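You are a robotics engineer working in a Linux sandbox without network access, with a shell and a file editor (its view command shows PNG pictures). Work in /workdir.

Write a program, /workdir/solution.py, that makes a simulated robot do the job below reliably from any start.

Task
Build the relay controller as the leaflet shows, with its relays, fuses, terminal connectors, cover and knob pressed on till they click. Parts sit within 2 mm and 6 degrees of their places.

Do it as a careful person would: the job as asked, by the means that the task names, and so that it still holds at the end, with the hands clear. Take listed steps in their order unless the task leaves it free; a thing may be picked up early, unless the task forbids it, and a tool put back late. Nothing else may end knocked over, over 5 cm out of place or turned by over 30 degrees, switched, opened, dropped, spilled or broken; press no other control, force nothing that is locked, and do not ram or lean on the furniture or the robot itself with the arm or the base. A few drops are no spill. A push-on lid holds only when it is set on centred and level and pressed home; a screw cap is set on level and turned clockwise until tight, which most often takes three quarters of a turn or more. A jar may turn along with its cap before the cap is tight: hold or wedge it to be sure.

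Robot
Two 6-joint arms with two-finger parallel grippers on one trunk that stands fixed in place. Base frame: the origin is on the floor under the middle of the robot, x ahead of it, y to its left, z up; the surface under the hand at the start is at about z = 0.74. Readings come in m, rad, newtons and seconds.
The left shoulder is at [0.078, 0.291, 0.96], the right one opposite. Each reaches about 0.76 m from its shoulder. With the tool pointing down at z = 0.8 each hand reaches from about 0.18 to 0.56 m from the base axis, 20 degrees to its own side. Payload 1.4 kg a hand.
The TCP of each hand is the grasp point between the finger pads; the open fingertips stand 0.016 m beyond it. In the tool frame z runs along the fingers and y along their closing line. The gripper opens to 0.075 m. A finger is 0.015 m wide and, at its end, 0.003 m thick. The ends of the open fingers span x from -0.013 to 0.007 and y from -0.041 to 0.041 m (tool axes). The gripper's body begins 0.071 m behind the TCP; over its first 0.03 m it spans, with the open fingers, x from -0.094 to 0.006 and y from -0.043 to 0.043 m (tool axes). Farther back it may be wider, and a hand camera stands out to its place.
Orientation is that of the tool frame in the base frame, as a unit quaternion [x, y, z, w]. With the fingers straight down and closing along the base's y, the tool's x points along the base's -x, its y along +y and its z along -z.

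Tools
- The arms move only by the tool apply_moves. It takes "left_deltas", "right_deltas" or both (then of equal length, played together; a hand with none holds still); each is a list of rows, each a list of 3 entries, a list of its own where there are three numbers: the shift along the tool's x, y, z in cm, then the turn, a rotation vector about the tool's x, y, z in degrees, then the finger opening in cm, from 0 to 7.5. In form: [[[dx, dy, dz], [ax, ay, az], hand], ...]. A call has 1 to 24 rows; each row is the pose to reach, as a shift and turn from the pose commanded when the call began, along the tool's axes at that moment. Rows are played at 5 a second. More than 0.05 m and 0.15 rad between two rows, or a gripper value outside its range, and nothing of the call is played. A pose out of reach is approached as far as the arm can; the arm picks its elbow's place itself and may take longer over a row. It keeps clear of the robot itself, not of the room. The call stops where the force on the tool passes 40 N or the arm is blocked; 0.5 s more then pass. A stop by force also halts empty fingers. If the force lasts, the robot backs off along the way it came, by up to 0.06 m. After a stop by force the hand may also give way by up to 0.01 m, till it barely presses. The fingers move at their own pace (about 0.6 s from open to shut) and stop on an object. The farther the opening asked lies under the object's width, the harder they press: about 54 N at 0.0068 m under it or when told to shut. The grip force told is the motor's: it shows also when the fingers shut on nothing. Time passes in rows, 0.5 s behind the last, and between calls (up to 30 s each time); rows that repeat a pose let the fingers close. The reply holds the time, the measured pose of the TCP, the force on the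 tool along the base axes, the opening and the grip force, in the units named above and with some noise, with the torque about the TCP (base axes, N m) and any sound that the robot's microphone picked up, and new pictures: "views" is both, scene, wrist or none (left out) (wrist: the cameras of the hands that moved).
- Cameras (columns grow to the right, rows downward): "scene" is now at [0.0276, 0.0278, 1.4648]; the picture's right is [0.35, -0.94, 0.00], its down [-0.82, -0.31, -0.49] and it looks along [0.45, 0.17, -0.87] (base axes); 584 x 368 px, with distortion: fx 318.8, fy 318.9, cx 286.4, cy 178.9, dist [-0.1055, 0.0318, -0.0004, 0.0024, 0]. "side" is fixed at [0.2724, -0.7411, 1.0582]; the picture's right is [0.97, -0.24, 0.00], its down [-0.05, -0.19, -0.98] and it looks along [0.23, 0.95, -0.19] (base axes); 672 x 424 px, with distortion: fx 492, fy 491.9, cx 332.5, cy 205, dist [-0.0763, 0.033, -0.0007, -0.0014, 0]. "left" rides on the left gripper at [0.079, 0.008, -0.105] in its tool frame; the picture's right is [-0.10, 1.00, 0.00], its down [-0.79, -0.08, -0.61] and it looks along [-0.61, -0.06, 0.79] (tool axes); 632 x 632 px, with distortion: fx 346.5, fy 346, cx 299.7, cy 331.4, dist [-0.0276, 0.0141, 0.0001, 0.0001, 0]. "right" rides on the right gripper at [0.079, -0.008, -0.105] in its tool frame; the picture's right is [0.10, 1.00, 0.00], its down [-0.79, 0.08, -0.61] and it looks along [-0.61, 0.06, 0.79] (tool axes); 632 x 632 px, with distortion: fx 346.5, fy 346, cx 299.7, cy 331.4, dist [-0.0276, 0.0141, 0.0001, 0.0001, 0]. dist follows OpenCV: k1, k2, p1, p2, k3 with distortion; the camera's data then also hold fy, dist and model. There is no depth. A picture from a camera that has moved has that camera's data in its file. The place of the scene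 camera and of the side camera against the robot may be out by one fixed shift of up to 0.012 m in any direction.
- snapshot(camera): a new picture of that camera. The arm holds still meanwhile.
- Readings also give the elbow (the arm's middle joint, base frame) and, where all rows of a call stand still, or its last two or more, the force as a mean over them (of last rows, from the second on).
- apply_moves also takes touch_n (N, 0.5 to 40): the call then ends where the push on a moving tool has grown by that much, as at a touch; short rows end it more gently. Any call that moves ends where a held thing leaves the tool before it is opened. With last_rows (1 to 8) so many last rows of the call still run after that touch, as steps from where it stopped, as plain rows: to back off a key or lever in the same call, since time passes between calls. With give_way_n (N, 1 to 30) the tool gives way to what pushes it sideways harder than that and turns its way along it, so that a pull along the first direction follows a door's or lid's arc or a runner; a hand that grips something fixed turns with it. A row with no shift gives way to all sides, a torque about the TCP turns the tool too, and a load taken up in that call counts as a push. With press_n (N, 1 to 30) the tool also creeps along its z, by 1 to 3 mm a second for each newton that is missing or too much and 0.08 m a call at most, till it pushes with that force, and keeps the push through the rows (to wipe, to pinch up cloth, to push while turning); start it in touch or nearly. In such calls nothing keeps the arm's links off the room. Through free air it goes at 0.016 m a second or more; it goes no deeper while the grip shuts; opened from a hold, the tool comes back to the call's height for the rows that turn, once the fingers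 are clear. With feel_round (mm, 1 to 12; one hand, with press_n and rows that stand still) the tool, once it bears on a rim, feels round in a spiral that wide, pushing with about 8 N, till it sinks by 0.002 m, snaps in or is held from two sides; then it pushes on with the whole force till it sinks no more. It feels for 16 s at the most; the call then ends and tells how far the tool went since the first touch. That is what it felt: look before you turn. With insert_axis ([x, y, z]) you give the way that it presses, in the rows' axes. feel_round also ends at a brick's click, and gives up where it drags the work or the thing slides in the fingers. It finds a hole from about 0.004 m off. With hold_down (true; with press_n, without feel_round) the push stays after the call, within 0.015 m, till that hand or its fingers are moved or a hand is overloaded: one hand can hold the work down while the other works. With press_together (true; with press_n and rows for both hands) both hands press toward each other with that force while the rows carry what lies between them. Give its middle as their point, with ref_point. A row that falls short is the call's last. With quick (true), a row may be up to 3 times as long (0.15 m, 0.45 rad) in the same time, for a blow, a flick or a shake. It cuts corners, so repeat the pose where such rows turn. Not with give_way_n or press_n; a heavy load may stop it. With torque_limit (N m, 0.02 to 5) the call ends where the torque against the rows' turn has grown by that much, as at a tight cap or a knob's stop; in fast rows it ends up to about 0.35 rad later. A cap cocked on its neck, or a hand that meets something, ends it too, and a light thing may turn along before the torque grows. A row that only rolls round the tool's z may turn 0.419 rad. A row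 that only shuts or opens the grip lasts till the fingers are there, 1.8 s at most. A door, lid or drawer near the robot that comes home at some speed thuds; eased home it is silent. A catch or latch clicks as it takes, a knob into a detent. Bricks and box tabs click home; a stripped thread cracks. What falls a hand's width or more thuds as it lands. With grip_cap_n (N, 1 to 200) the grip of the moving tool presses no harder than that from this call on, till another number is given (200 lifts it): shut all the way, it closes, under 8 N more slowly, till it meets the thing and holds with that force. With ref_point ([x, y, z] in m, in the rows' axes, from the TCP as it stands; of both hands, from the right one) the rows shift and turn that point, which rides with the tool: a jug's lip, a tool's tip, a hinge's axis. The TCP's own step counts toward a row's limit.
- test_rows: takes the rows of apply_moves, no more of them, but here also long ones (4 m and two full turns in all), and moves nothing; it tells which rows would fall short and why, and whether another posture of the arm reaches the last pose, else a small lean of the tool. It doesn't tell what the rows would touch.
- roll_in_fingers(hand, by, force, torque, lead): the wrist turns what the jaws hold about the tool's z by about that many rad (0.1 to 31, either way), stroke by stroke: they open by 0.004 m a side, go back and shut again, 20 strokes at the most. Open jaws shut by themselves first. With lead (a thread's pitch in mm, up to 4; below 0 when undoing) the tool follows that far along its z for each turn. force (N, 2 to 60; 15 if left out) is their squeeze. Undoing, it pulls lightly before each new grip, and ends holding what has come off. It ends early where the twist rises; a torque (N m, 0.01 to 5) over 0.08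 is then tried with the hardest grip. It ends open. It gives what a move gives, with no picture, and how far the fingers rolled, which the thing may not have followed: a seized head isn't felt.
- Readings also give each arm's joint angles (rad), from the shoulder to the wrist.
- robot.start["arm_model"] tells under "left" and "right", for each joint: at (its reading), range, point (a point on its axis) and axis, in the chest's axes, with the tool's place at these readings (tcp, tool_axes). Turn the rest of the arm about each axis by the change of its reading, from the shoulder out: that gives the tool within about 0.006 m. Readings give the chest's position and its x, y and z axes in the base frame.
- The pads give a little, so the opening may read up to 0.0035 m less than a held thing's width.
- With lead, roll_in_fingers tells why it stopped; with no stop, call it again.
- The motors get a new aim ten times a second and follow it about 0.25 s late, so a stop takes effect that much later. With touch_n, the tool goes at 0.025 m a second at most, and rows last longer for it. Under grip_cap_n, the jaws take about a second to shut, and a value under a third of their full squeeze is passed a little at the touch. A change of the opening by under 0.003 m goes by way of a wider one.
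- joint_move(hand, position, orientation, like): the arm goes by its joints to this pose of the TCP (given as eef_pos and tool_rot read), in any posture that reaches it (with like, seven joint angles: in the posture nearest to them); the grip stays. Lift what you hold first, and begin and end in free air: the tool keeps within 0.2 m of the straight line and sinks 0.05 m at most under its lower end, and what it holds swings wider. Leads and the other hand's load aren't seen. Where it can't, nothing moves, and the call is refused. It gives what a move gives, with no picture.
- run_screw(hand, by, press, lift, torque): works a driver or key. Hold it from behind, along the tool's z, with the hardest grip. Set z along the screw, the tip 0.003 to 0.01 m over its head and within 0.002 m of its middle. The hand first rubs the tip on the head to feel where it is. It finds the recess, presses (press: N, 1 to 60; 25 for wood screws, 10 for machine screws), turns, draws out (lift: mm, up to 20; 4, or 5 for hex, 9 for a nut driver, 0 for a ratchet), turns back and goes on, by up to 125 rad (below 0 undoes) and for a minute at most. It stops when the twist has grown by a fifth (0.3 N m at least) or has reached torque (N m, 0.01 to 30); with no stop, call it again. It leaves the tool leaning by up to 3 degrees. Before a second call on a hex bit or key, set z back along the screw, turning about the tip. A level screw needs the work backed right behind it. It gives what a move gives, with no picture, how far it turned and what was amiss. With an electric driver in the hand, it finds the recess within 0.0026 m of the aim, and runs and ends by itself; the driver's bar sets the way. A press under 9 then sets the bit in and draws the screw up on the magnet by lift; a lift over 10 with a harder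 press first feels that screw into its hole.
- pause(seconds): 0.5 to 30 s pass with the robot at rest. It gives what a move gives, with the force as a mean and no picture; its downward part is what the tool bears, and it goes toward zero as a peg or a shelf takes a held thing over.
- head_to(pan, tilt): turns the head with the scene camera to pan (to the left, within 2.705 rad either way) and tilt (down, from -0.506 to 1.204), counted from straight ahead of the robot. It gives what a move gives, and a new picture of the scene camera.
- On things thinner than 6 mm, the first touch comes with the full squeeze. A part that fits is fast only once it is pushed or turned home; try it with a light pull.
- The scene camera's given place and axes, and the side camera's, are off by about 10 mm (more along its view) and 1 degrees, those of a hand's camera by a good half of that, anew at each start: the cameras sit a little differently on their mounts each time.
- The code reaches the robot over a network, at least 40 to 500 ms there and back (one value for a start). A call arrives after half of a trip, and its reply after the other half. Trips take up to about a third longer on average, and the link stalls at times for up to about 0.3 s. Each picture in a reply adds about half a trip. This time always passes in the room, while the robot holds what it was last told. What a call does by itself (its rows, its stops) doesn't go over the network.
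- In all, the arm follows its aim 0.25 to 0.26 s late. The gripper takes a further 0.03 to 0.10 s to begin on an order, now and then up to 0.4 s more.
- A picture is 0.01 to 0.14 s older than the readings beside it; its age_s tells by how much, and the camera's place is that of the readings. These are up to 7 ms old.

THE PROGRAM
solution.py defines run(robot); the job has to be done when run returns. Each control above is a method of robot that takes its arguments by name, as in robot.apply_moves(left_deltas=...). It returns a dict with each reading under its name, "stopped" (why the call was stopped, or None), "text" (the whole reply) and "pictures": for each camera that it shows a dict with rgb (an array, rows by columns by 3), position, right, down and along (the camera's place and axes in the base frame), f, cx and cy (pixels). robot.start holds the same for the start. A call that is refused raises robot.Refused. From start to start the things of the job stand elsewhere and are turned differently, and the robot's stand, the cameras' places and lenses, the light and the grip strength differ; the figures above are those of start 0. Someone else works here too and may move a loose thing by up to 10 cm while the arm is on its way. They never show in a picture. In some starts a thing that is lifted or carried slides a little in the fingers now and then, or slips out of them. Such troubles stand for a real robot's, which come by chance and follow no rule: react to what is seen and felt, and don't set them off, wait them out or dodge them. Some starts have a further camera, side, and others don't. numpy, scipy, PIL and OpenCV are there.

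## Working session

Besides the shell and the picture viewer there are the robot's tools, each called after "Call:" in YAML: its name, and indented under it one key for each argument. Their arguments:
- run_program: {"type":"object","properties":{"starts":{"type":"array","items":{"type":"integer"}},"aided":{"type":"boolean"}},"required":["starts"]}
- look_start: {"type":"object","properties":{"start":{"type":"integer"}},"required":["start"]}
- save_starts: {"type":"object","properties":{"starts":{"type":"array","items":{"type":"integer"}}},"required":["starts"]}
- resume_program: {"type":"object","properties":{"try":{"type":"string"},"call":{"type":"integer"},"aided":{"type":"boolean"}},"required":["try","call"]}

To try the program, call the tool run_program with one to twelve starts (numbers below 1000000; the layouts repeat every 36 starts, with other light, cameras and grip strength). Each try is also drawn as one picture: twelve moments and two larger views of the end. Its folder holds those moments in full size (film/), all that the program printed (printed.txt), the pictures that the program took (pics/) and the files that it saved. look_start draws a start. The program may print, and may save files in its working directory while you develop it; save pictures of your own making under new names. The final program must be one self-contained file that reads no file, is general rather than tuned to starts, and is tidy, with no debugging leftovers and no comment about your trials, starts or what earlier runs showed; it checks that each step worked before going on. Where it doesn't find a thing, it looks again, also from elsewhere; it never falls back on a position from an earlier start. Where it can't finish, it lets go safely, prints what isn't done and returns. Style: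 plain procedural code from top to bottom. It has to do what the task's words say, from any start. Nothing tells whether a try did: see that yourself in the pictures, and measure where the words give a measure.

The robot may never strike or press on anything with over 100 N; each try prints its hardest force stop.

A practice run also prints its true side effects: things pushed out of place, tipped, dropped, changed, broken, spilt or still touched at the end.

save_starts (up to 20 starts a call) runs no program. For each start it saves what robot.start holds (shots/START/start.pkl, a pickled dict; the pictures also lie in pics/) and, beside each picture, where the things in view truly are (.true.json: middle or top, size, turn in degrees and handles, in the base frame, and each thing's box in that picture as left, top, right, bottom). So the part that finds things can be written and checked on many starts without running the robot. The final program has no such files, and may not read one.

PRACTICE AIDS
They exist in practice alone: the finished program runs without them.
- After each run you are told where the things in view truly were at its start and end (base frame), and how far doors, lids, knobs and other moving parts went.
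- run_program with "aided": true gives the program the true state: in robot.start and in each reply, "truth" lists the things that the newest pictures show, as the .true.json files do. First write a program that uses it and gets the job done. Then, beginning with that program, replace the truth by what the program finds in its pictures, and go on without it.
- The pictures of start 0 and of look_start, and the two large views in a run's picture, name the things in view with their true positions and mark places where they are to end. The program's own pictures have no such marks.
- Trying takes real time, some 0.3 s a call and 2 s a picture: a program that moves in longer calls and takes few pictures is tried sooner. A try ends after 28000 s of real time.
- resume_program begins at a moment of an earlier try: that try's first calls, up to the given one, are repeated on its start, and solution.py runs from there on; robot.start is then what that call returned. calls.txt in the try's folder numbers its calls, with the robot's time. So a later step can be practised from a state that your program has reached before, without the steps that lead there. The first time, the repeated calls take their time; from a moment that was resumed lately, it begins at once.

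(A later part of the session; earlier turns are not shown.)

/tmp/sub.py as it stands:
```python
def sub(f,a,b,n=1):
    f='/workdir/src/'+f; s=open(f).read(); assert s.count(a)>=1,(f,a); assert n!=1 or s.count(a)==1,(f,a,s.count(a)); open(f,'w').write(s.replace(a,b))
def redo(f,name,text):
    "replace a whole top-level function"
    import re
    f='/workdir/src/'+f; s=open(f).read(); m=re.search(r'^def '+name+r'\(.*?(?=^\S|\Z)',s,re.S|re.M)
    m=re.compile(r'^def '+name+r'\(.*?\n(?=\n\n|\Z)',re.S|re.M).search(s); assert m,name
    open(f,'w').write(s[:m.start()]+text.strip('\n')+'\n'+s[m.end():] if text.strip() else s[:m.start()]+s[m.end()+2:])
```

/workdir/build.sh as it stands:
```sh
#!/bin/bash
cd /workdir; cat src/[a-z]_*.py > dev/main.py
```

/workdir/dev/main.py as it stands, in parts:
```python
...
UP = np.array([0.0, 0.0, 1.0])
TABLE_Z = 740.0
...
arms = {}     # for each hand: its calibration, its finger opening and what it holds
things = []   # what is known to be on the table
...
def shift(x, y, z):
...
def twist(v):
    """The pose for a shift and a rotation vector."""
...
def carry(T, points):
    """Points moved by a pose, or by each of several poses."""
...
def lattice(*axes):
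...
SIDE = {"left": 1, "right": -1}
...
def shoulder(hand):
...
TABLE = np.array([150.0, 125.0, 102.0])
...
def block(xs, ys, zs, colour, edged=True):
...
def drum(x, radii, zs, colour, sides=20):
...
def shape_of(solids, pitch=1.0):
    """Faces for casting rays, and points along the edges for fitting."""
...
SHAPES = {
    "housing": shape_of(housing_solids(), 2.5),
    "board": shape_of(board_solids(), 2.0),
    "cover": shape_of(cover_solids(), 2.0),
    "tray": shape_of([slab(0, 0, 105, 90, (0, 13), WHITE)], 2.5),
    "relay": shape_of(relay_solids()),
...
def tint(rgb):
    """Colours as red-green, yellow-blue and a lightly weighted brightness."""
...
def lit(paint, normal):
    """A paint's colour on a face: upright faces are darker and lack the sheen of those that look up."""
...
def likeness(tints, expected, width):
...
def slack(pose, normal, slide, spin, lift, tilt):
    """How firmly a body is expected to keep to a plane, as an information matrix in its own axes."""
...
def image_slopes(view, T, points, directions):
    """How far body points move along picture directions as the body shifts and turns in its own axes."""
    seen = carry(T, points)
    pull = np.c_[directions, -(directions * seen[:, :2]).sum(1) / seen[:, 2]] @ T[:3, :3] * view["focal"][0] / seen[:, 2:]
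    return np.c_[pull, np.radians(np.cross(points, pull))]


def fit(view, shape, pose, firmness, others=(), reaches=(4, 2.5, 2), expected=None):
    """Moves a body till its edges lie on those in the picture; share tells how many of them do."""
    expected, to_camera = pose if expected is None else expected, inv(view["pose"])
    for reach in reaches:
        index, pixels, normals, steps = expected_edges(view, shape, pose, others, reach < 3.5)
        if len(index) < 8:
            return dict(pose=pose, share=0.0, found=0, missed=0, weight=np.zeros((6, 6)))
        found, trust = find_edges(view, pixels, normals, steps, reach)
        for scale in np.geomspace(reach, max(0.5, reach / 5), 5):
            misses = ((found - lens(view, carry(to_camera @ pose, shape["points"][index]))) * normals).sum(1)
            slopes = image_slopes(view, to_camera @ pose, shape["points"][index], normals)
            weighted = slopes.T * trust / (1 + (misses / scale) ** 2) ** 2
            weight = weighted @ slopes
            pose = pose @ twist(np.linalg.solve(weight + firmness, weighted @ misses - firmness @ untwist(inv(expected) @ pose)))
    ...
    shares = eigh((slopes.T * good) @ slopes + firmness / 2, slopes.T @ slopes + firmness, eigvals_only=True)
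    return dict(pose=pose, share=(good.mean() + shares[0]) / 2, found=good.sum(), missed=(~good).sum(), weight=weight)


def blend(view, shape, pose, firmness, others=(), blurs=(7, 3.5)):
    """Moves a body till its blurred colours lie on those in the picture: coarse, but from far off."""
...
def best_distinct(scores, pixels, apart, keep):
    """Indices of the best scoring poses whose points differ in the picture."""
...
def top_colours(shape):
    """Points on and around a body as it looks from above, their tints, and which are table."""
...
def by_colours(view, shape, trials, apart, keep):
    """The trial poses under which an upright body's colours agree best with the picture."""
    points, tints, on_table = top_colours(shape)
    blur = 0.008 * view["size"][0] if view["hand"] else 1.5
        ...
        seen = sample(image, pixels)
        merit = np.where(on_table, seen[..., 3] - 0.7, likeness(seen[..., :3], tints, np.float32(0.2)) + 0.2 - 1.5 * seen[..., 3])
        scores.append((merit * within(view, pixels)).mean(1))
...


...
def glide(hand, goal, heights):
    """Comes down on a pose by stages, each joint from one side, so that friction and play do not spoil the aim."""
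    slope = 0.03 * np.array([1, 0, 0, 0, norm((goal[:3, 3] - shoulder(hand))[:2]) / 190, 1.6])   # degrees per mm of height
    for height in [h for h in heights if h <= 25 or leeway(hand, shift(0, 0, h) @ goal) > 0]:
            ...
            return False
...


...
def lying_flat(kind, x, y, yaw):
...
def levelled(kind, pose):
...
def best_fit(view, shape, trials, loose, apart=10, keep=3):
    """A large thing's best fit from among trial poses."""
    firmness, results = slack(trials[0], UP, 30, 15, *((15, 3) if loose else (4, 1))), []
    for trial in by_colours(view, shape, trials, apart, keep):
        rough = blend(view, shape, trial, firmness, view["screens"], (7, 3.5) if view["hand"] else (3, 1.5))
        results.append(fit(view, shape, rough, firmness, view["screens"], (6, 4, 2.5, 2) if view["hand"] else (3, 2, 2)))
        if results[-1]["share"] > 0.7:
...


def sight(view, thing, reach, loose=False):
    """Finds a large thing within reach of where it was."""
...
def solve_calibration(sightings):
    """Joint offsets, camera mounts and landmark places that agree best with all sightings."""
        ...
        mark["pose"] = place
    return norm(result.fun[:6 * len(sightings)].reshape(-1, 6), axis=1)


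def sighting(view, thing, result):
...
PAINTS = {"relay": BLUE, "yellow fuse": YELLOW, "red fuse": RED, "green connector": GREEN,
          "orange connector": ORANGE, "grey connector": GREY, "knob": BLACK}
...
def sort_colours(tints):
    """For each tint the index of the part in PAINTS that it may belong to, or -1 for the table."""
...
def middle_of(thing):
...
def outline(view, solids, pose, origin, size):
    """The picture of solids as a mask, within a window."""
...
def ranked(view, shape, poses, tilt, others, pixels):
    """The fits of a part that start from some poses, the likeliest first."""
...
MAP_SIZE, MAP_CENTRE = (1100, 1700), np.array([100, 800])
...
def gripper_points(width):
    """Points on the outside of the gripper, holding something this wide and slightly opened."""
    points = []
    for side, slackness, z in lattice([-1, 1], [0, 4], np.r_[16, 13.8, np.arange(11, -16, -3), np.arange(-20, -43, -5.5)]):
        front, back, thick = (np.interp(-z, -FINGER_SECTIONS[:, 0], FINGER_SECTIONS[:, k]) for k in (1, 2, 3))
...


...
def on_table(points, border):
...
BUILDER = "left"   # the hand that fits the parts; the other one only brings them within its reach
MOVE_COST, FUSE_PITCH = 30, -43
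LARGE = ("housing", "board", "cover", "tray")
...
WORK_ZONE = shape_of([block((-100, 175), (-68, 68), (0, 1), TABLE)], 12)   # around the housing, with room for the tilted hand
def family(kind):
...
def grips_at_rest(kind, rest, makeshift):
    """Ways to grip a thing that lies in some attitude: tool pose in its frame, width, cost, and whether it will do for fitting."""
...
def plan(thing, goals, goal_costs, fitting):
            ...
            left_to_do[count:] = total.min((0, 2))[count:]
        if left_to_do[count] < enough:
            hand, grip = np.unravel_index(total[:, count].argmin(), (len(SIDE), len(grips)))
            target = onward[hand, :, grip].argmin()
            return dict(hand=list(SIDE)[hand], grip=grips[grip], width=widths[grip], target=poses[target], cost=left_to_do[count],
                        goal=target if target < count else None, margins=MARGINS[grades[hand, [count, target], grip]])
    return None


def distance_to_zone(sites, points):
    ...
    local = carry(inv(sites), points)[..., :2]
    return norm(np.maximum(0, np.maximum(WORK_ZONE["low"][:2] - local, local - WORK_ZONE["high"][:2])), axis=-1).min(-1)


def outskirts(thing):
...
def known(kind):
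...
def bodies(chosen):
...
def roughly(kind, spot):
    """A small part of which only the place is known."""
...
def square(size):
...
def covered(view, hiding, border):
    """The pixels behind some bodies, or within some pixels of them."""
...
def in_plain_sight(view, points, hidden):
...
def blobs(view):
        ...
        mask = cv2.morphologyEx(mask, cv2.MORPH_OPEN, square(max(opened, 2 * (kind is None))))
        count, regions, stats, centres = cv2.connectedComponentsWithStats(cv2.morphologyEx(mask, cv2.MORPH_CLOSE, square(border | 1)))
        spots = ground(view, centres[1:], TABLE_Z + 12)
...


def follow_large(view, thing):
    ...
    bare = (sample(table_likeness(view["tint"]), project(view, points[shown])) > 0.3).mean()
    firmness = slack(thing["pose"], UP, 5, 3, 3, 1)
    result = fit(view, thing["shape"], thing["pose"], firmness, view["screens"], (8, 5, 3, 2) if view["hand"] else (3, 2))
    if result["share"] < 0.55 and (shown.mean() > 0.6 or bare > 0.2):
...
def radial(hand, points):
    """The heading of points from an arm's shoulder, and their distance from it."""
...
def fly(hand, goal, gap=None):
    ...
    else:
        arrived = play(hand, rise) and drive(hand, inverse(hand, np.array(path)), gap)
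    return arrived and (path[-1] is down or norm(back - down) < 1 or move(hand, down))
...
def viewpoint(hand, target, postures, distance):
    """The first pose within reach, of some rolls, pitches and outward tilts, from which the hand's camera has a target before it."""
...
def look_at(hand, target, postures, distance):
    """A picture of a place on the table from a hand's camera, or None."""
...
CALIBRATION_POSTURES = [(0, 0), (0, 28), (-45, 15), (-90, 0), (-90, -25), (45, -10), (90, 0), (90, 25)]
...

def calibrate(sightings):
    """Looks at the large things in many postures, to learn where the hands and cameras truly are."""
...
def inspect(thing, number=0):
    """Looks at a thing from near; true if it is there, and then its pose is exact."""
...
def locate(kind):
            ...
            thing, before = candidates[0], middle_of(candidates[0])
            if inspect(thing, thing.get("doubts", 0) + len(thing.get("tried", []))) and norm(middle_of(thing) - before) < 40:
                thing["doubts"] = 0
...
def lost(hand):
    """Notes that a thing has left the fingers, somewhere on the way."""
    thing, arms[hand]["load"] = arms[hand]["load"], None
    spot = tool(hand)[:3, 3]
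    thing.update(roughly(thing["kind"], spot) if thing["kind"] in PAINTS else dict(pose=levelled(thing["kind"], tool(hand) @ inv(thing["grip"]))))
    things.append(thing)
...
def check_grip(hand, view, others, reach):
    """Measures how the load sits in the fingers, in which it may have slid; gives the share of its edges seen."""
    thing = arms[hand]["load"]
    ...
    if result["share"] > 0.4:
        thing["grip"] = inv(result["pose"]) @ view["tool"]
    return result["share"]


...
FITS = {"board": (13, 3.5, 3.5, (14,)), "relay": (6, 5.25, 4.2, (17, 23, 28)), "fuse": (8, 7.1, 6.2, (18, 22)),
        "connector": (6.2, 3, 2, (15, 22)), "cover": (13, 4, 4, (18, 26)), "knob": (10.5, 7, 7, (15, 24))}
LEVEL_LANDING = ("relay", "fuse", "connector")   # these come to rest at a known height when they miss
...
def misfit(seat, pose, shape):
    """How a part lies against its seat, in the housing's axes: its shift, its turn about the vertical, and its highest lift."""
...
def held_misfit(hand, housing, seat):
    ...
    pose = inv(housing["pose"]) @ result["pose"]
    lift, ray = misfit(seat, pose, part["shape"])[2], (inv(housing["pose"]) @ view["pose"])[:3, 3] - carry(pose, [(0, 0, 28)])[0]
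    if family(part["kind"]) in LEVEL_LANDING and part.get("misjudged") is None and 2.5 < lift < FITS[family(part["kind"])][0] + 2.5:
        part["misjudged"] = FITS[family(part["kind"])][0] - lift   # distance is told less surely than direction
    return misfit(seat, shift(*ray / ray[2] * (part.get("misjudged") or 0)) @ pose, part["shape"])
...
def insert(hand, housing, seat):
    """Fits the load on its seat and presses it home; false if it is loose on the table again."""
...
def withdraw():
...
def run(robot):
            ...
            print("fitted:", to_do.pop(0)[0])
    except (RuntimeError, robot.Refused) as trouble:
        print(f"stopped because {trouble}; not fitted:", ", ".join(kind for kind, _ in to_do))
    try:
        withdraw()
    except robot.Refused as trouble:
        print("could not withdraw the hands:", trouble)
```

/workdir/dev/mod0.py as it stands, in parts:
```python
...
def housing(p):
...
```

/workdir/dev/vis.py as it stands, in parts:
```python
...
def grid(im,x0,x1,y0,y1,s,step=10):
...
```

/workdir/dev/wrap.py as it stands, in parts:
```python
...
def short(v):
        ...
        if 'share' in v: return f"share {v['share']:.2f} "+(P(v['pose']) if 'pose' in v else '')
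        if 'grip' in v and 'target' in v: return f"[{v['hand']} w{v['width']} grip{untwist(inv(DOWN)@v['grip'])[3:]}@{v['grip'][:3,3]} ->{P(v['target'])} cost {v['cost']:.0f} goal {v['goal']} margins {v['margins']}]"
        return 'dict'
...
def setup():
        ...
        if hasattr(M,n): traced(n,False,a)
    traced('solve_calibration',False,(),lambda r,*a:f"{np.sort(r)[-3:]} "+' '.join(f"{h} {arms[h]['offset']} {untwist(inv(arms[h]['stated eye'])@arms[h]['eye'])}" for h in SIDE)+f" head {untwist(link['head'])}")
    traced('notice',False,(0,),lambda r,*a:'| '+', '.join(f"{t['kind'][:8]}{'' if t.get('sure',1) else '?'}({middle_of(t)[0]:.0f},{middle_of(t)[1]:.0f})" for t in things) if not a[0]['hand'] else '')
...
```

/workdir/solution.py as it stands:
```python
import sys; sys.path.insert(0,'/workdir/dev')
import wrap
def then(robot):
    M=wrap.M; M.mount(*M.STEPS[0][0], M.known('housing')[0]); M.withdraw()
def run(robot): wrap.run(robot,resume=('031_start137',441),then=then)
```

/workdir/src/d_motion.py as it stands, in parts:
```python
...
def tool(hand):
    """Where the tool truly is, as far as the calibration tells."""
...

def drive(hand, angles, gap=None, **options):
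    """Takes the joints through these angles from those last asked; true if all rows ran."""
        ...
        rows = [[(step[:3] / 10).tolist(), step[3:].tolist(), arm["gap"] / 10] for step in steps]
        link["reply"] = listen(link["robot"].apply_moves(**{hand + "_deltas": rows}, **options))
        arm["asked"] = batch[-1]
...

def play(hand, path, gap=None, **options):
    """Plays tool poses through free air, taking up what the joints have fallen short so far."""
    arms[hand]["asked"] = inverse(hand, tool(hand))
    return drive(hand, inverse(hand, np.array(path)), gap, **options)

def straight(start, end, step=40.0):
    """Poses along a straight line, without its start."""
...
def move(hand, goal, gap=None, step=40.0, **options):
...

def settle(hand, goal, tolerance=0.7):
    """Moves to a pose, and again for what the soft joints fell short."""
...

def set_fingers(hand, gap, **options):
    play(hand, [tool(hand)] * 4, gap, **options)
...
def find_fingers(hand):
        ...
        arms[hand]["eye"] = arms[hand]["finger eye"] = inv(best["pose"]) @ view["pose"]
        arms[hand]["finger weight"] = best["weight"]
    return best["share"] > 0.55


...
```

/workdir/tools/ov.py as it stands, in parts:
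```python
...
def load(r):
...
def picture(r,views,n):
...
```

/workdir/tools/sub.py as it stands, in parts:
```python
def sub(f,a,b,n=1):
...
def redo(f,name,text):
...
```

```bash
cd /workdir && python - <<'E'
import sys; sys.path.insert(0,'tools')
from sub import sub, redo
sub('d_motion','def drive(hand, angles, gap=None, **options):','def drive(hand, angles, gap=None):')
sub('d_motion','"_deltas": rows}, **options))','"_deltas": rows}))')
sub('d_motion','def play(hand, path, gap=None, **options):','def play(hand, path, gap=None):')
sub('d_motion','np.array(path)), gap, **options)','np.array(path)), gap)')
redo('d_motion','move','''def move(hand, goal):
    return play(hand, straight(tool(hand), goal) + [goal])
''')
redo('d_motion','set_fingers','''def set_fingers(hand, gap):
    play(hand, [tool(hand)] * 4, gap)
''')
sub('d_motion','def settle(hand, goal, tolerance=0.7):','def settle(hand, goal, tolerance):')
sub('d_motion','''arms[hand]["finger weight"] = best["weight"]
    return best["share"] > 0.55
''','''arms[hand]["finger weight"] = best["weight"]
''')
sub('c_vision','found=0, missed=0,','found=0,')
sub('c_vision',' missed=(~good).sum(),','')
sub('c_vision','points, tints, on_table = top_colours(shape)','points, tints, beside = top_colours(shape)')
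sub('c_vision','merit = np.where(on_table, seen','merit = np.where(beside, seen')
sub('e_calib','''    return norm(result.fun[:6 * len(sightings)].reshape(-1, 6), axis=1)
''','')
sub('j_world','count, regions, stats, centres = cv2.connectedComponentsWithStats(cv2.morphologyEx(mask, cv2.MORPH_CLOSE, square(border | 1)))',
 'mask = cv2.morphologyEx(mask, cv2.MORPH_CLOSE, square(border | 1))\n        _, regions, stats, centres = cv2.connectedComponentsWithStats(mask)')
sub('k_hands','''in which it may have slid; gives the share of its edges seen."""''','''in which it may have slid."""''')
sub('k_hands','''        thing["grip"] = inv(result["pose"]) @ view["tool"]
    return result["share"]
''','''        thing["grip"] = inv(result["pose"]) @ view["tool"]
''')
sub('h_plan',' cost=left_to_do[count],\n                        goal=','\n                        goal=')
s=open('dev/wrap.py').read()
s=s.replace(" cost {v['cost']:.0f} goal"," cost 0 goal").replace('f"{np.sort(r)[-3:]} "+','')
open('dev/wrap.py','w').write(s)
E
cat > tools/wrapfmt.py <<'E'
"""wrap long lines of a python file to 120 columns, keeping the AST"""
import ast,io,sys,tokenize
W=120
def fix(src):
    for _ in range(400):
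        L=src.split('\n');bad=[i for i,l in enumerate(L) if len(l)>W and i not in skip]
        if not bad: return src
        i=bad[0];line=L[i];toks=list(tokenize.generate_tokens(io.StringIO(src).readline));stack=[];C=[];prev=None;ind=len(line)-len(line.lstrip())
        for t in toks:
            if t.start[0]-1==i and prev is not None and prev.end[0]-1==i:
                pr=None
                if prev.string==',' and stack: pr=1
                elif t.string=='for' and stack: pr=-1
                elif t.string in('if','else'): pr=0
                elif t.string in('and','or'): pr=.5
                elif t.type==tokenize.OP and t.string in '+ - & | @ * /'.split() and line[t.end[1]:t.end[1]+1]==' ': pr={'+':2,'-':2,'&':1.5,'|':1.5}.get(t.string,3)
                elif prev.string==',' : pr=4
                if pr is not None: C.append((t.start[1],len(stack),pr,stack[-1] if stack else None))
            if t.type==tokenize.OP and t.string in '([{' and t.string: stack.append(t.end)
            elif t.type==tokenize.OP and t.string in ')]}' and t.string: stack.pop()
            prev=t
        stmt=[n for n in ast.walk(ast.parse(src)) if isinstance(n,ast.stmt) and n.lineno==i+1]
        e=stmt and (getattr(stmt[-1],'value',None) or getattr(stmt[-1],'test',None) or getattr(stmt[-1],'iter',None))
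        best=None
        for p,d,pr,o in C:
            M=list(L)
            if d: col=o[1];a,b=line[:p].rstrip(),line[p:]
            elif e and e.col_offset<p and e.end_lineno==i+1 and p<e.end_col_offset:
                col=e.col_offset+1+4*(isinstance(stmt[-1],ast.If) and e.col_offset+1==ind+4)
                a=line[:e.col_offset]+'('+line[e.col_offset:p].rstrip();b=line[p:e.end_col_offset]+')'+line[e.end_col_offset:]
            else: continue
            b=' '*col+b
            if len(a)>W or len(b)>=len(line): continue
            cost=d*2.5+pr+(1.5 if d==0 else 0)+8*(len(b)>W)+3*(len(b.strip())<14)+abs(len(a)-100)/40+col/30
            M[i:i+1]=[a,b];new='\n'.join(M)
            try: ok=ast.dump(ast.parse(new))==REF
            except SyntaxError: ok=False
            if ok and (best is None or cost<best[0]): best=(cost,new)
        if best is None: print('cannot wrap',i+1,line.strip()[:150]);skip.add(i)
        else: src=best[1]
out=[]
for f in sys.argv[1:]:
    s=open(f).read();REF=ast.dump(ast.parse(s));skip=set();open(f,'w').write(fix(s))
E
cp -r src src_039; python tools/wrapfmt.py src/*.py; diff -r src_039 src | grep '^>' | cut -c3- | head -170
```

```text
cannot wrap 135 """How many degrees the joints have to spare at a pose; less where the hand comes near the trunk or the upper arm."""
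cannot wrap 35 """For each pose, the index of the widest margin by which points that ride with it clear the table and all things."""
cannot wrap 25 """The tool's pose and opening for gripping across a solid, seen in an attitude in which the fingers close along y."""
cannot wrap 35 """Ways to grip a thing that lies in some attitude: tool pose in its frame, width, cost, and whether it will do for fitting."""
cannot wrap 45 """Notes the table's outline; gives a grid of spots and how far each lies within something that stands on the table."""
cannot wrap 93 """Kind, pixel and place of each patch of colour that may be a loose small part, and the pixels that tell nothing."""
cannot wrap 68 """The first pose within reach, of some rolls, pitches and outward tilts, from which the hand's camera has a target before it."""
cannot wrap 317 """Where a load is expected in a picture, and how firmly; a fuse is seen from straight above, which does not tell its tilt."""
cannot wrap 25 """How a part lies against its seat, in the housing's axes: its shift, its turn about the vertical, and its highest lift."""
cannot wrap 138 """Brings the load over its seat by way of a place beside the housing, where both show well; false if either is lost."""
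    holes = [block((x - 1.5, x + 1.5), (-6.95, -6.9), (12.5, 18.5), BLACK)
             for x in 5.1 * (np.arange(poles) - (poles - 1) / 2)]
        rings = [[(front, s * (gap / 2 + relief), z), (front, s * (gap / 2 + thick), z),
                  (back, s * (gap / 2 + relief), z)]
    return dict(image=image, tint=tints, labels=sort_colours(tints), pose=pose, size=np.array(image.shape[1::-1]),
                dist=picture["dist"],
    depth, colour, normal, owner = np.full(count,
                                           1e6), np.tile(TABLE, (count, 1)), np.tile(UP, (count, 1)), np.full(count, -1)
    pull = (np.c_[directions, -(directions * seen[:, :2]).sum(1) / seen[:, 2]] @ T[:3, :3] * view["focal"][0]
            / seen[:, 2:])
            pose = pose @ twist(np.linalg.solve(weight + firmness,
                                                weighted @ misses - firmness @ untwist(inv(expected) @ pose)))
        wanted, cover, depth, hidden = (cv2.GaussianBlur(layer.astype(np.float32).reshape(grid.shape[:2] + (-1,)),
                                                         (0, 0), 1.3).reshape(len(owner), -1)
                                        for layer in (tint(lit(paint, normal)), owner == 0,
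                                                      depth * (owner == 0), owner > 0))
        merit = np.where(beside, seen[..., 3] - 0.7, likeness(seen[..., :3], tints, np.float32(0.2))
                         + 0.2 - 1.5 * seen[..., 3])
    counts = [int(max(norm(step[:3]) / 45, norm(step[3:]) / 7.9)) + 1
              for step in map(untwist, inv(poses[:-1]) @ poses[1:])]
    slope = (0.03
             * np.array([1, 0, 0, 0, norm((goal[:3, 3] - shoulder(hand))[:2]) / 190, 1.6]))   # degrees per mm of height
    return dict(view_of(picture, camera_pose(picture) @ link["head"]), hand=None,
                stated=camera_pose(picture), screens=[])
        results.append(fit(view, shape, rough, firmness, view["screens"], (6, 4, 2.5, 2) if view["hand"]
                           else (3, 2, 2)))
    scales = [np.linalg.cholesky(inv(inv(s["weight"] + 1e-4 * np.eye(6)) + noise * (1 if s["hand"] else 16))).T
              for s in sightings]
        return offsets, eyes, twist(v[24:30]), [lying_flat(mark["kind"], *place)
                                                for mark, place in zip(marks, v[30:].reshape(-1, 3))]
            camera = (forward(s["hand"], s["stated"] + offsets[s["hand"]]) @ eyes[s["hand"]] if s["hand"]
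                      else s["stated"] @ head)
    return dict(hand=view["hand"], stated=view["stated"], seen=inv(view["pose"]) @ result["pose"],
                weight=result["weight"], thing=thing)
               for colour in (0.6 * lit(paint, 0 * UP), 1.1 * lit(paint, 0 * UP), 0.8 * paint,
                              1.25 * paint - 20, paint + 45)]
        result["merit"] = (result["share"] + 0.15 * pose[2, 2]
                           + 12 * agreement(view, shape, result["pose"], others, pixels))
                scores = cv2.matchTemplate(evidence,
                                           outline(view, painted, pose, origin, size).astype(np.float32), cv2.TM_CCORR)
    results = ranked(view, shape, [pose for score, pose in guesses if score >= 0.7 * best or pose[2, 2] > 0.5],
                     2, others, pixels)
                   for result in results[:4] for axis in (X, Y, Z)
                   for angle in (-18, 18) if abs(result["pose"][2, axis]) < 0.5]
        results = [result for result in ranked(view, shape, leaning, 8, others, pixels)[:1]
                   if result["share"] > 0.6] + results
    cv2.fillConvexPoly(heights, cv2.convexHull(np.round((points[:, :2] + MAP_CENTRE)[:, ::-1] * 8).astype(np.int32)),
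                       value, shift=3)
    grown = [cv2.dilate(heights, cv2.getStructuringElement(cv2.MORPH_ELLIPSE, (2 * margin + 1,) * 2))
             for margin in MARGINS[1:]]
    for side, slackness, z in lattice([-1, 1], [0, 4],
                                      np.r_[16, 13.8, np.arange(11, -16, -3), np.arange(-20, -43, -5.5)]):
    across = [np.linspace(a - border, b + border, 3 + int((b - a + 2 * border) / 13))
              for a, b in zip(low[:2], high[:2])]
DEPTHS = {"housing": [4.4], "board": [8], "cover": [13], "relay": [9], "knob": [11], "fuse": [14],
          "connector": [11, 6.5]}
WORK_ZONE = shape_of([block((-100, 175), (-68, 68), (0, 1), TABLE)],
                     12)   # around the housing, with room for the tilted hand
        for depth, pitch, lean, along in lattice(depths, pitches, leans,
                                                 [0, -35, 35, -65, 65][:5 if sort == "cover" else 3
                                                                       if kind in LARGE else 1]):
            grips.append((grip, width, 25 * endwise + 4 * (depth < depths[0]) + abs(lean) + askew
                          + abs(along) / 3, fits))
            cost[chosen] = (MARGIN_COSTS[grades[chosen]] + 60 / (spare[chosen] + 1)
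                            + slant(tools[chosen][:, :3, 2], -UP) / 6)
    spots = spots[[k for k in best_distinct(free - norm(spots - (330, 120), axis=1) / 40, spots[:, None], 50, 26)
                   if free[k] > 0]]
    for staged, makeshift, enough in ((False, False, 2 * MOVE_COST), (True, False, 7 * MOVE_COST),
                                      (True, True, np.inf)):
        grips, widths, costs, fits = map(np.array, zip(*[grip for each in rests
                                                         for grip in grips_at_rest(thing["kind"], each, makeshift)]))
            cost[:, count] += np.where(np.array(list(SIDE.values())) * (thing["pose"] - tray["pose"])[1, 3] > 0,
                                       0, np.inf)[:, None]
            cost += np.where(distance > 0, 6 * np.exp(-distance / 15),
                             {"tray": 1e4, "leaflet": 1e4, "board": 70, "cover": 60}.get(thing["kind"], 30))
    return shape_of(shape["solids"] + [(carry(pose, corners), colour, edged)
                                       for corners, colour, edged in part["solids"]], 2.2)
    return dict(kind=kind,
                shape=shape_of([drum(0, [np.hypot(width, height) / 2 + 2] * 2, (0, height), PAINTS[kind], 10)], 3),
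    return (within(view, pixels, 4) & (sample(hidden.astype(np.float32), pixels) < 0.5)
            & (carry(inv(view["pose"]), points)[..., 2] > 20))
    spots = np.stack(np.meshgrid(np.arange(100.0, 1000, 6), np.arange(-600.0, 900, 6), TABLE_Z + 8,
                                 indexing="ij"), -1)[:, :, 0]
    return best_fit(view, (known(kind) or [dict(shape=SHAPES[kind])])[0]["shape"],
                    trials.reshape(-1, 4, 4), True, 25, 12)
    core = (depth > 26) & in_plain_sight(view, spots,
                                         covered(view, bodies(thing for thing in things if thing["kind"] in LARGE), 8))
    masks = on_table(spots[:, :, None], 7), norm(spots - view["pose"][:3, 3], axis=-1) > (520
                                                                                          if view["hand"] else np.inf)
    neutral = (((labels >= NEUTRAL) | (view["image"].max(-1) < 52))
               & ~covered(view, bodies(known("tray")), border) & table)
        for k in np.nonzero((areas > (130 if kind else 180)) & (areas < 3500)
                            & on_table(spots[:, None], -4 if kind else 8))[0]:
    return [blob for blob in found
            if not any(other["area"] > 1.8 * blob["area"] and norm(other["spot"] - blob["spot"]) < near
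    result = fit(view, thing["shape"], thing["pose"], firmness, view["screens"], (8, 5, 3, 2)
                 if view["hand"] else (3, 2))
        distances = [norm((middle_of(thing) - blob["spot"])[:2]) + 99 * (thing["kind"] != blob["kind"])
                     for thing in unseen]
    load, points = arms[hand]["load"], [(0, 0, 16), *lattice([-96, 9], [-66, 66], [-60]),
                                        *lattice([101], [-26, 26], [-101])]
        points = np.vstack([points,
                            carry(inv(load["grip"]), load["shape"]["corners"] - (0, 0, 15 * (load["kind"] in LARGE)))])
        marks = sorted((thing for thing in things if thing["kind"] in LARGE),
                       key=lambda thing: radial(hand, thing["pose"][:3, 3])[1])
            view = in_reach and look_at(hand, in_reach[-1 if number == 1
                                                       else number % len(in_reach)]["pose"][:3, 3], posture, 290)
                result = (sight(view, mark, 35 if count < 3 else 14, True)
                          if shown and norm(mark["pose"][:3, 3] - view["pose"][:3, 3]) < 430 else None)
        candidates = sorted(known(kind), key=lambda thing: (-thing.get("handled", 0), thing.get("doubts", 0),
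                                                            radial(BUILDER, middle_of(thing))[1]))
            if (inspect(thing, thing.get("doubts", 0) + len(thing.get("tried", [])))
                    and norm(middle_of(thing) - before) < 40):
        results += [fit(view, shape, trial, firmness, others, (5, 3, 2), pose)
                    for trial in by_edges(view, shape, pose, trials, others, 2)]
    thing.update(grip=move["grip"] @ shift(x, 0, z) @ turn(Y, pitch), handled=link["reply"]["clock"],
                 tried=[], taker=None)
    thing.update(roughly(thing["kind"], spot) if thing["kind"] in PAINTS
                 else dict(pose=levelled(thing["kind"], tool(hand) @ inv(thing["grip"]))))
    lift, ray = (misfit(seat, pose, part["shape"])[2], (inv(housing["pose"]) @ view["pose"])[:3, 3]
                 - carry(pose, [(0, 0, 28)])[0])
    if (family(part["kind"]) in LEVEL_LANDING and part.get("misjudged") is None
            and 2.5 < lift < FITS[family(part["kind"])][0] + 2.5):
    results = [fit(view, part["shape"], shift(0, 0, lift) @ pose, slack(pose, UP, 0.5, 1, 4, 1.5),
                   view["screens"] + bodies([housing]), (4, 3, 2))
    beside = housing["pose"] @ shift(0, np.array([-1, 1]) * (85 if part["kind"] in LARGE else 105)
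                                     - seat[1, 3], 48) @ seat
    return [thing for thing in things if thing["kind"] not in ("housing", "tray", "leaflet")
            and distance_to_zone(site, outskirts(thing)) == 0]
```

```bash
cd /workdir && rm -r src && cp -r src_039 src && python - <<'E'
import sys; sys.path.insert(0,'tools')
from sub import sub, redo
sub('a_base','"""How many degrees the joints have to spare at a pose; less where the hand comes near the trunk or the upper arm."""','"""How many degrees the joints have to spare at a pose; less where the hand nears the trunk or the upper arm."""')
sub('g_room','"""For each pose, the index of the widest margin by which points that ride with it clear the table and all things."""','"""For each pose, the index of the widest margin by which points that ride with it clear everything."""')
sub('h_plan','''"""The tool's pose and opening for gripping across a solid, seen in an attitude in which the fingers close along y."""''','''"""The tool's pose and opening for gripping a solid, seen in an attitude in which the fingers close along y."""''')
sub('h_plan','"""Ways to grip a thing that lies in some attitude: tool pose in its frame, width, cost, and whether it will do for fitting."""','"""Ways to grip a thing lying in some attitude: tool pose in its frame, width, cost, and if it suits fitting."""')
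sub('j_world','''"""Notes the table's outline; gives a grid of spots and how far each lies within something that stands on the table."""''','''"""Notes the table's outline; gives a grid of spots and how far each lies within something standing there."""''')
sub('j_world','"""Kind, pixel and place of each patch of colour that may be a loose small part, and the pixels that tell nothing."""','"""Kind, pixel and place of each patch of colour that may be a loose small part, and the hidden pixels."""')
sub('k_hands','''"""The first pose within reach, of some rolls, pitches and outward tilts, from which the hand's camera has a target before it."""''','''"""The first pose in reach, of some rolls, pitches and outward tilts, from which the camera sees a target."""''')
sub('k_hands','"""Where a load is expected in a picture, and how firmly; a fuse is seen from straight above, which does not tell its tilt."""','"""Where a load is expected in a picture, and how firmly; a fuse, seen from above, does not show its tilt."""')
sub('l_fit','''"""How a part lies against its seat, in the housing's axes: its shift, its turn about the vertical, and its highest lift."""''','''"""How a part lies against its seat, in the housing's axes: its shift, its turn and its highest lift."""''')
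sub('l_fit','"""Brings the load over its seat by way of a place beside the housing, where both show well; false if either is lost."""','"""Brings the load over its seat by way of a place where it and the housing show well; false if either is lost."""')
sub('c_vision','''    return dict(image=image, tint=tints, labels=sort_colours(tints), pose=pose, size=np.array(image.shape[1::-1]), dist=picture["dist"],
                focal=np.array([picture["f"], picture["fy"]]), centre=np.array([picture["cx"], picture["cy"]]))''','''    return dict(image=image, tint=tints, labels=sort_colours(tints), pose=pose, size=np.array(image.shape[1::-1]),
                focal=np.array([picture["f"], picture["fy"]]), centre=np.array([picture["cx"], picture["cy"]]),
                dist=picture["dist"])''')
sub('c_vision','''    depth, colour, normal, owner = np.full(count, 1e6), np.tile(TABLE, (count, 1)), np.tile(UP, (count, 1)), np.full(count, -1)''','''    depth, owner = np.full(count, 1e6), np.full(count, -1)
    colour, normal = np.tile(TABLE, (count, 1)), np.tile(UP, (count, 1))''')
sub('c_vision','''    pull = np.c_[directions, -(directions * seen[:, :2]).sum(1) / seen[:, 2]] @ T[:3, :3] * view["focal"][0] / seen[:, 2:]''','''    inward = -(directions * seen[:, :2]).sum(1) / seen[:, 2]
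    pull = np.c_[directions, inward] @ T[:3, :3] * view["focal"][0] / seen[:, 2:]''')
sub('c_vision','''        wanted, cover, depth, hidden = (cv2.GaussianBlur(layer.astype(np.float32).reshape(grid.shape[:2] + (-1,)), (0, 0), 1.3).reshape(len(owner), -1)
                                        for layer in (tint(lit(paint, normal)), owner == 0, depth * (owner == 0), owner > 0))''','''        layers = [layer.astype(np.float32).reshape(grid.shape[:2] + (-1,))
                  for layer in (tint(lit(paint, normal)), owner == 0, depth * (owner == 0), owner > 0)]
        wanted, cover, depth, hidden = (cv2.GaussianBlur(layer, (0, 0), 1.3).reshape(len(owner), -1) for layer in layers)''')
sub('c_vision','''        merit = np.where(beside, seen[..., 3] - 0.7, likeness(seen[..., :3], tints, np.float32(0.2)) + 0.2 - 1.5 * seen[..., 3])''','''        alike, bare = likeness(seen[..., :3], tints, np.float32(0.2)), seen[..., 3]
        merit = np.where(beside, bare - 0.7, alike + 0.2 - 1.5 * bare)''')
sub('d_motion','''    slope = 0.03 * np.array([1, 0, 0, 0, norm((goal[:3, 3] - shoulder(hand))[:2]) / 190, 1.6])   # degrees per mm of height''','''    reach = norm((goal[:3, 3] - shoulder(hand))[:2])
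    slope = 0.03 * np.array([1, 0, 0, 0, reach / 190, 1.6])   # degrees per mm of height''')
sub('e_calib','''    for trial in by_colours(view, shape, trials, apart, keep):
        rough = blend(view, shape, trial, firmness, view["screens"], (7, 3.5) if view["hand"] else (3, 1.5))
        results.append(fit(view, shape, rough, firmness, view["screens"], (6, 4, 2.5, 2) if view["hand"] else (3, 2, 2)))''','''    blurs, reaches = ((7, 3.5), (6, 4, 2.5, 2)) if view["hand"] else ((3, 1.5), (3, 2, 2))
    for trial in by_colours(view, shape, trials, apart, keep):
        rough = blend(view, shape, trial, firmness, view["screens"], blurs)
        results.append(fit(view, shape, rough, firmness, view["screens"], reaches))''')
sub('e_calib','''        return offsets, eyes, twist(v[24:30]), [lying_flat(mark["kind"], *place) for mark, place in zip(marks, v[30:].reshape(-1, 3))]''','''        places = [lying_flat(mark["kind"], *place) for mark, place in zip(marks, v[30:].reshape(-1, 3))]
        return offsets, eyes, twist(v[24:30]), places''')
sub('f_parts','''                scores = cv2.matchTemplate(evidence, outline(view, painted, pose, origin, size).astype(np.float32), cv2.TM_CCORR)''','''                template = outline(view, painted, pose, origin, size).astype(np.float32)
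                scores = cv2.matchTemplate(evidence, template, cv2.TM_CCORR)''')
sub('f_parts','''    results = ranked(view, shape, [pose for score, pose in guesses if score >= 0.7 * best or pose[2, 2] > 0.5], 2, others, pixels)''','''    likely = [pose for score, pose in guesses if score >= 0.7 * best or pose[2, 2] > 0.5]
    results = ranked(view, shape, likely, 2, others, pixels)''')
sub('f_parts','''        results = [result for result in ranked(view, shape, leaning, 8, others, pixels)[:1] if result["share"] > 0.6] + results''','''        likeliest = ranked(view, shape, leaning, 8, others, pixels)[0]
        if likeliest["share"] > 0.6:
            results.insert(0, likeliest)''')
sub('g_room','''    cv2.fillConvexPoly(heights, cv2.convexHull(np.round((points[:, :2] + MAP_CENTRE)[:, ::-1] * 8).astype(np.int32)), value, shift=3)''','''    corners = np.round((points[:, :2] + MAP_CENTRE)[:, ::-1] * 8).astype(np.int32)
    cv2.fillConvexPoly(heights, cv2.convexHull(corners), value, shift=3)''')
sub('g_room','''    points = []
    for side, slackness, z in lattice([-1, 1], [0, 4], np.r_[16, 13.8, np.arange(11, -16, -3), np.arange(-20, -43, -5.5)]):''','''    points, levels = [], np.r_[16, 13.8, np.arange(11, -16, -3), np.arange(-20, -43, -5.5)]
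    for side, slackness, z in lattice([-1, 1], [0, 4], levels):''')
sub('h_plan','''WORK_ZONE = shape_of([block((-100, 175), (-68, 68), (0, 1), TABLE)], 12)   # around the housing, with room for the tilted hand''','''WORK_ZONE = np.array([(-100, -68), (175, 68)])   # corners around the housing, with room for the tilted hand''')
sub('h_plan','np.maximum(WORK_ZONE["low"][:2] - local, local - WORK_ZONE["high"][:2])','np.maximum(WORK_ZONE[0] - local, local - WORK_ZONE[1])')
sub('h_plan','''        for depth, pitch, lean, along in lattice(depths, pitches, leans, [0, -35, 35, -65, 65][:5 if sort == "cover" else 3 if kind in LARGE else 1]):''','''        places = [0, -35, 35, -65, 65] if sort == "cover" else [0, -35, 35] if kind in LARGE else [0]
        for depth, pitch, lean, along in lattice(depths, pitches, leans, places):''')
sub('h_plan','''            grips.append((grip, width, 25 * endwise + 4 * (depth < depths[0]) + abs(lean) + askew + abs(along) / 3, fits))''','''            cost = 25 * endwise + 4 * (depth < depths[0]) + abs(lean) + askew + abs(along) / 3
            grips.append((grip, width, cost, fits))''')
sub('h_plan','''    spots = spots[[k for k in best_distinct(free - norm(spots - (330, 120), axis=1) / 40, spots[:, None], 50, 26) if free[k] > 0]]''','''    merit = free - norm(spots - (330, 120), axis=1) / 40
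    spots = spots[[k for k in best_distinct(merit, spots[:, None], 50, 26) if free[k] > 0]]''')
sub('h_plan','''    for staged, makeshift, enough in ((False, False, 2 * MOVE_COST), (True, False, 7 * MOVE_COST), (True, True, np.inf)):
        grips, widths, costs, fits = map(np.array, zip(*[grip for each in rests for grip in grips_at_rest(thing["kind"], each, makeshift)]))''','''    for staged, makeshift, most_moves in ((False, False, 2), (True, False, 7), (True, True, np.inf)):
        ways = [grip for each in rests for grip in grips_at_rest(thing["kind"], each, makeshift)]
        grips, widths, costs, fits = map(np.array, zip(*ways))''')
sub('h_plan','if left_to_do[count] < enough:','if left_to_do[count] < most_moves * MOVE_COST:')
sub('h_plan','''            cost[:, count] += np.where(np.array(list(SIDE.values())) * (thing["pose"] - tray["pose"])[1, 3] > 0, 0, np.inf)[:, None]''','''            on_own_side = np.array(list(SIDE.values())) * (thing["pose"] - tray["pose"])[1, 3] > 0
            cost[~on_own_side, count] = np.inf''')
sub('h_plan','''            cost += np.where(distance > 0, 6 * np.exp(-distance / 15), {"tray": 1e4, "leaflet": 1e4, "board": 70, "cover": 60}.get(thing["kind"], 30))''','''            clearing = {"tray": 1e4, "leaflet": 1e4, "board": 70, "cover": 60}.get(thing["kind"], 30)
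            cost += np.where(distance > 0, 6 * np.exp(-distance / 15), clearing)''')
sub('i_unit','''    return shape_of(shape["solids"] + [(carry(pose, corners), colour, edged) for corners, colour, edged in part["solids"]], 2.2)''','''    added = [(carry(pose, corners), colour, edged) for corners, colour, edged in part["solids"]]
    return shape_of(shape["solids"] + added, 2.2)''')
sub('j_world','''    return dict(kind=kind, shape=shape_of([drum(0, [np.hypot(width, height) / 2 + 2] * 2, (0, height), PAINTS[kind], 10)], 3),
                pose=shift(spot[0], spot[1], TABLE_Z), sure=False)''','''    bulk = drum(0, [np.hypot(width, height) / 2 + 2] * 2, (0, height), PAINTS[kind], 10)
    return dict(kind=kind, shape=shape_of([bulk], 3), pose=shift(spot[0], spot[1], TABLE_Z), sure=False)''')
sub('j_world','''    spots = np.stack(np.meshgrid(np.arange(100.0, 1000, 6), np.arange(-600.0, 900, 6), TABLE_Z + 8, indexing="ij"), -1)[:, :, 0]''','''    xs, ys = np.arange(100.0, 1000, 6), np.arange(-600.0, 900, 6)
    spots = lattice(xs, ys, [TABLE_Z + 8]).reshape(len(xs), len(ys), 3)''')
sub('j_world','''    return best_fit(view, (known(kind) or [dict(shape=SHAPES[kind])])[0]["shape"], trials.reshape(-1, 4, 4), True, 25, 12)''','''    shape = known(kind)[0]["shape"] if known(kind) else SHAPES[kind]
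    return best_fit(view, shape, trials.reshape(-1, 4, 4), True, 25, 12)''')
sub('j_world','''    core = (depth > 26) & in_plain_sight(view, spots, covered(view, bodies(thing for thing in things if thing["kind"] in LARGE), 8))''','''    large = covered(view, bodies(thing for thing in things if thing["kind"] in LARGE), 8)
    core = (depth > 26) & in_plain_sight(view, spots, large)''')
sub('j_world','''    masks = on_table(spots[:, :, None], 7), norm(spots - view["pose"][:3, 3], axis=-1) > (520 if view["hand"] else np.inf)
    return [cv2.resize(mask.astype(np.uint8), tuple(view["size"])) > 0 for mask in masks]''','''    far = norm(spots - view["pose"][:3, 3], axis=-1) > (520 if view["hand"] else np.inf)
    return [cv2.resize(mask.astype(np.uint8), tuple(view["size"])) > 0 for mask in (on_table(spots[:, :, None], 7), far)]''')
sub('j_world','''        for k in np.nonzero((areas > (130 if kind else 180)) & (areas < 3500) & on_table(spots[:, None], -4 if kind else 8))[0]:''','''        least_area, inset = (130, -4) if kind else (180, 8)
        for k in np.nonzero((areas > least_area) & (areas < 3500) & on_table(spots[:, None], inset))[0]:''')
sub('j_world','''    return [blob for blob in found if not any(other["area"] > 1.8 * blob["area"] and norm(other["spot"] - blob["spot"]) < near
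                                              for other in found)], hidden''','''    distinct = [blob for blob in found if not any(
        other["area"] > 1.8 * blob["area"] and norm(other["spot"] - blob["spot"]) < near for other in found)]
    return distinct, hidden''')
sub('j_world','''    firmness = slack(thing["pose"], UP, 5, 3, 3, 1)
    result = fit(view, thing["shape"], thing["pose"], firmness, view["screens"], (8, 5, 3, 2) if view["hand"] else (3, 2))''','''    firmness, reaches = slack(thing["pose"], UP, 5, 3, 3, 1), (8, 5, 3, 2) if view["hand"] else (3, 2)
    result = fit(view, thing["shape"], thing["pose"], firmness, view["screens"], reaches)''')
sub('k_hands','''    load, points = arms[hand]["load"], [(0, 0, 16), *lattice([-96, 9], [-66, 66], [-60]), *lattice([101], [-26, 26], [-101])]
    if load:
        points = np.vstack([points, carry(inv(load["grip"]), load["shape"]["corners"] - (0, 0, 15 * (load["kind"] in LARGE)))])''','''    load = arms[hand]["load"]
    points = [(0, 0, 16), *lattice([-96, 9], [-66, 66], [-60]), *lattice([101], [-26, 26], [-101])]
    if load:
        points += list(carry(inv(load["grip"]), load["shape"]["corners"] - (0, 0, 15 * (load["kind"] in LARGE))))''')
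redo('k_hands','calibrate','''def look_at_marks(hand, marks, number):
    """A picture of one of the large things in one of the calibration postures, or None if none is in reach."""
    for outward in (0, 15, 30, 45):
        posture = [(*CALIBRATION_POSTURES[number], outward)]
        in_reach = [mark["pose"][:3, 3] for mark in marks
                    if viewpoint(hand, mark["pose"][:3, 3], posture, 290) is not None]
        if in_reach:
            return look_at(hand, in_reach[-1 if number == 1 else number % len(in_reach)], posture, 290)
    return None


def calibrate(sightings):
    """Looks at the large things in many postures, to learn where the hands and cameras truly are."""
    for hand in SIDE:
        count = 0
        marks = [thing for thing in things if thing["kind"] in LARGE]
        marks.sort(key=lambda thing: radial(hand, thing["pose"][:3, 3])[1])
        for number in range(len(CALIBRATION_POSTURES)):
            view = look_at_marks(hand, marks, number)
            for mark in marks if view else []:
                shown = in_plain_sight(view, outskirts(mark), covered(view, view["screens"], 5)).mean() > 0.7
                if shown and norm(mark["pose"][:3, 3] - view["pose"][:3, 3]) < 430:
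                    result = sight(view, mark, 35 if count < 3 else 14, True)
                    if result["share"] > 0.55:
                        sightings.append(sighting(view, mark, result))
                        count += 1
            if count and (number < 3 or number == len(CALIBRATION_POSTURES) - 1):
                solve_calibration(sightings)
        if count < 3 and hand == BUILDER:
            raise RuntimeError("the hand's camera does not make out the large parts")
    solve_calibration(sightings)
''')
sub('k_hands','''            if inspect(thing, thing.get("doubts", 0) + len(thing.get("tried", []))) and norm(middle_of(thing) - before) < 40:''','''            failures = thing.get("doubts", 0) + len(thing.get("tried", []))
            if inspect(thing, failures) and norm(middle_of(thing) - before) < 40:''')
sub('k_hands','''    spot = tool(hand)[:3, 3]
    thing.update(roughly(thing["kind"], spot) if thing["kind"] in PAINTS else dict(pose=levelled(thing["kind"], tool(hand) @ inv(thing["grip"]))))''','''    if thing["kind"] in PAINTS:
        thing.update(roughly(thing["kind"], tool(hand)[:3, 3]))
    else:
        thing["pose"] = levelled(thing["kind"], tool(hand) @ inv(thing["grip"]))''')
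sub('l_fit','''    lift, ray = misfit(seat, pose, part["shape"])[2], (inv(housing["pose"]) @ view["pose"])[:3, 3] - carry(pose, [(0, 0, 28)])[0]
    if family(part["kind"]) in LEVEL_LANDING and part.get("misjudged") is None and 2.5 < lift < FITS[family(part["kind"])][0] + 2.5:
        part["misjudged"] = FITS[family(part["kind"])][0] - lift   # distance is told less surely than direction''','''    lift, touch = misfit(seat, pose, part["shape"])[2], FITS[family(part["kind"])][0]
    ray = (inv(housing["pose"]) @ view["pose"])[:3, 3] - carry(pose, [(0, 0, 28)])[0]
    if family(part["kind"]) in LEVEL_LANDING and part.get("misjudged") is None and 2.5 < lift < touch + 2.5:
        part["misjudged"] = touch - lift   # a camera tells distance less surely than direction''')
sub('l_fit','''    results = [fit(view, part["shape"], shift(0, 0, lift) @ pose, slack(pose, UP, 0.5, 1, 4, 1.5), view["screens"] + bodies([housing]), (4, 3, 2))
               for lift in (0, 3)]''','''    firmness, others = slack(pose, UP, 0.5, 1, 4, 1.5), view["screens"] + bodies([housing])
    results = [fit(view, part["shape"], shift(0, 0, lift) @ pose, firmness, others, (4, 3, 2)) for lift in (0, 3)]''')
sub('l_fit','''    beside = housing["pose"] @ shift(0, np.array([-1, 1]) * (85 if part["kind"] in LARGE else 105) - seat[1, 3], 48) @ seat''','''    aside = np.array([-1, 1]) * (85 if part["kind"] in LARGE else 105)
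    beside = housing["pose"] @ shift(0, aside - seat[1, 3], 48) @ seat''')
sub('l_fit','''    except (RuntimeError, robot.Refused) as trouble:
        print(f"stopped because {trouble}; not fitted:", ", ".join(kind for kind, _ in to_do))
    try:
        withdraw()
    except robot.Refused as trouble:
        print("could not withdraw the hands:", trouble)''','''    except (RuntimeError, ValueError, robot.Refused) as trouble:
        print(f"stopped because {trouble}; not fitted:", ", ".join(kind for kind, _ in to_do))
    try:
        withdraw()
    except (RuntimeError, ValueError, robot.Refused) as trouble:
        print("the hands are not withdrawn because", trouble)''')
E
python tools/wrapfmt.py src/*.py; ./build.sh; wc -l dev/main.py; grep -n "WORK_ZONE" dev/main.py tools/*.py | cut -c1-120; export OMP_NUM_THREADS=1; python tools/plantest.py 29 4 2>&1 | tail -5 | cut -c1-300
```

```text
1986 dev/main.py
dev/main.py:996:WORK_ZONE = np.array([(-100, -68), (175, 68)])   # corners around the housing, with room for the tilted 
dev/main.py:1116:    return norm(np.maximum(0, np.maximum(WORK_ZONE[0] - local, local - WORK_ZONE[1])), axis=-1).min(-1)
                     ~~~~~^^^^^^^^^^^^^^^^^^^^^^^^^^
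  File "/workdir/tools/plantest.py", line 28, in bring
    T=t['pose']@p['grip'];tag+=f"{p['hand'][0]}{slant(T[:3,2],-UP):.0f}"+('L' if abs(T[2,1])>.1 else '')+('' if p['margins'].min()>=3 else '!')+(f"[{p['cost']:.0f}]" if i==0 and p['cost']>150 else '');t['pose']=p['target'];moves+=1
                                                                                                                                                                                  ~^^^^^^^^
KeyError: 'cost'
```

```bash
cd /workdir && sed -i "s/+(f\"\[{p\['cost'\]:.0f}\]\" if i==0 and p\['cost'\]>150 else '')//" tools/plantest.py; export OMP_NUM_THREADS=1; python tools/plantest.py 29 4 2>&1 | tail -5 | cut -c1-400; cp dev/main.py solution.py; python - <<'E'
import ast
s=open('/workdir/solution.py').read();ast.parse(s);print(max(map(len,s.split('\n'))))
import builtins,re
t=ast.parse(s);g={n.name for n in t.body if isinstance(n,ast.FunctionDef)}|{x.id for n in t.body if isinstance(n,ast.Assign) for y in n.targets for x in ast.walk(y) if isinstance(x,ast.Name)}|{(a.asname or a.name) for n in t.body if isinstance(n,(ast.Import,ast.ImportFrom)) for a in n.names}|set(dir(builtins))
for f in t.body:
    if isinstance(f,ast.FunctionDef):
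        st={x.id for x in ast.walk(f) if isinstance(x,ast.Name) and isinstance(x.ctx,ast.Store)}|{a.arg for x in ast.walk(f) if isinstance(x,ast.arguments) for a in x.args+([x.vararg] if x.vararg else [])}|{x.name for x in ast.walk(f) if isinstance(x,(ast.FunctionDef,ast.ExceptHandler))}
        u={x.id for x in ast.walk(f) if isinstance(x,ast.Name)}-st-g
        if u: print(f.name,u)
E
```

```text
29 23 4s site 13 150022 hou:l0 boa:l0 rel:l20l0 rel:l45l0 rel:r0l0 rel:r12l0 yel:l32l0 red:r20l47 gre:l0 gre:l32l0 gre:l0 gre:r32l0 ora:l0 cov:l0 kno:l0
4 23 6s site 40 150093 hou:l10 boa:l0 rel:l0 rel:l45l0 rel:l32l47l0 rel:l0 yel:r0l47 red:l32l47 gre:l0 gre:r55!l0 gre:r20l0 gre:l0 ora:l0 cov:l0 kno:l32l0
120
```

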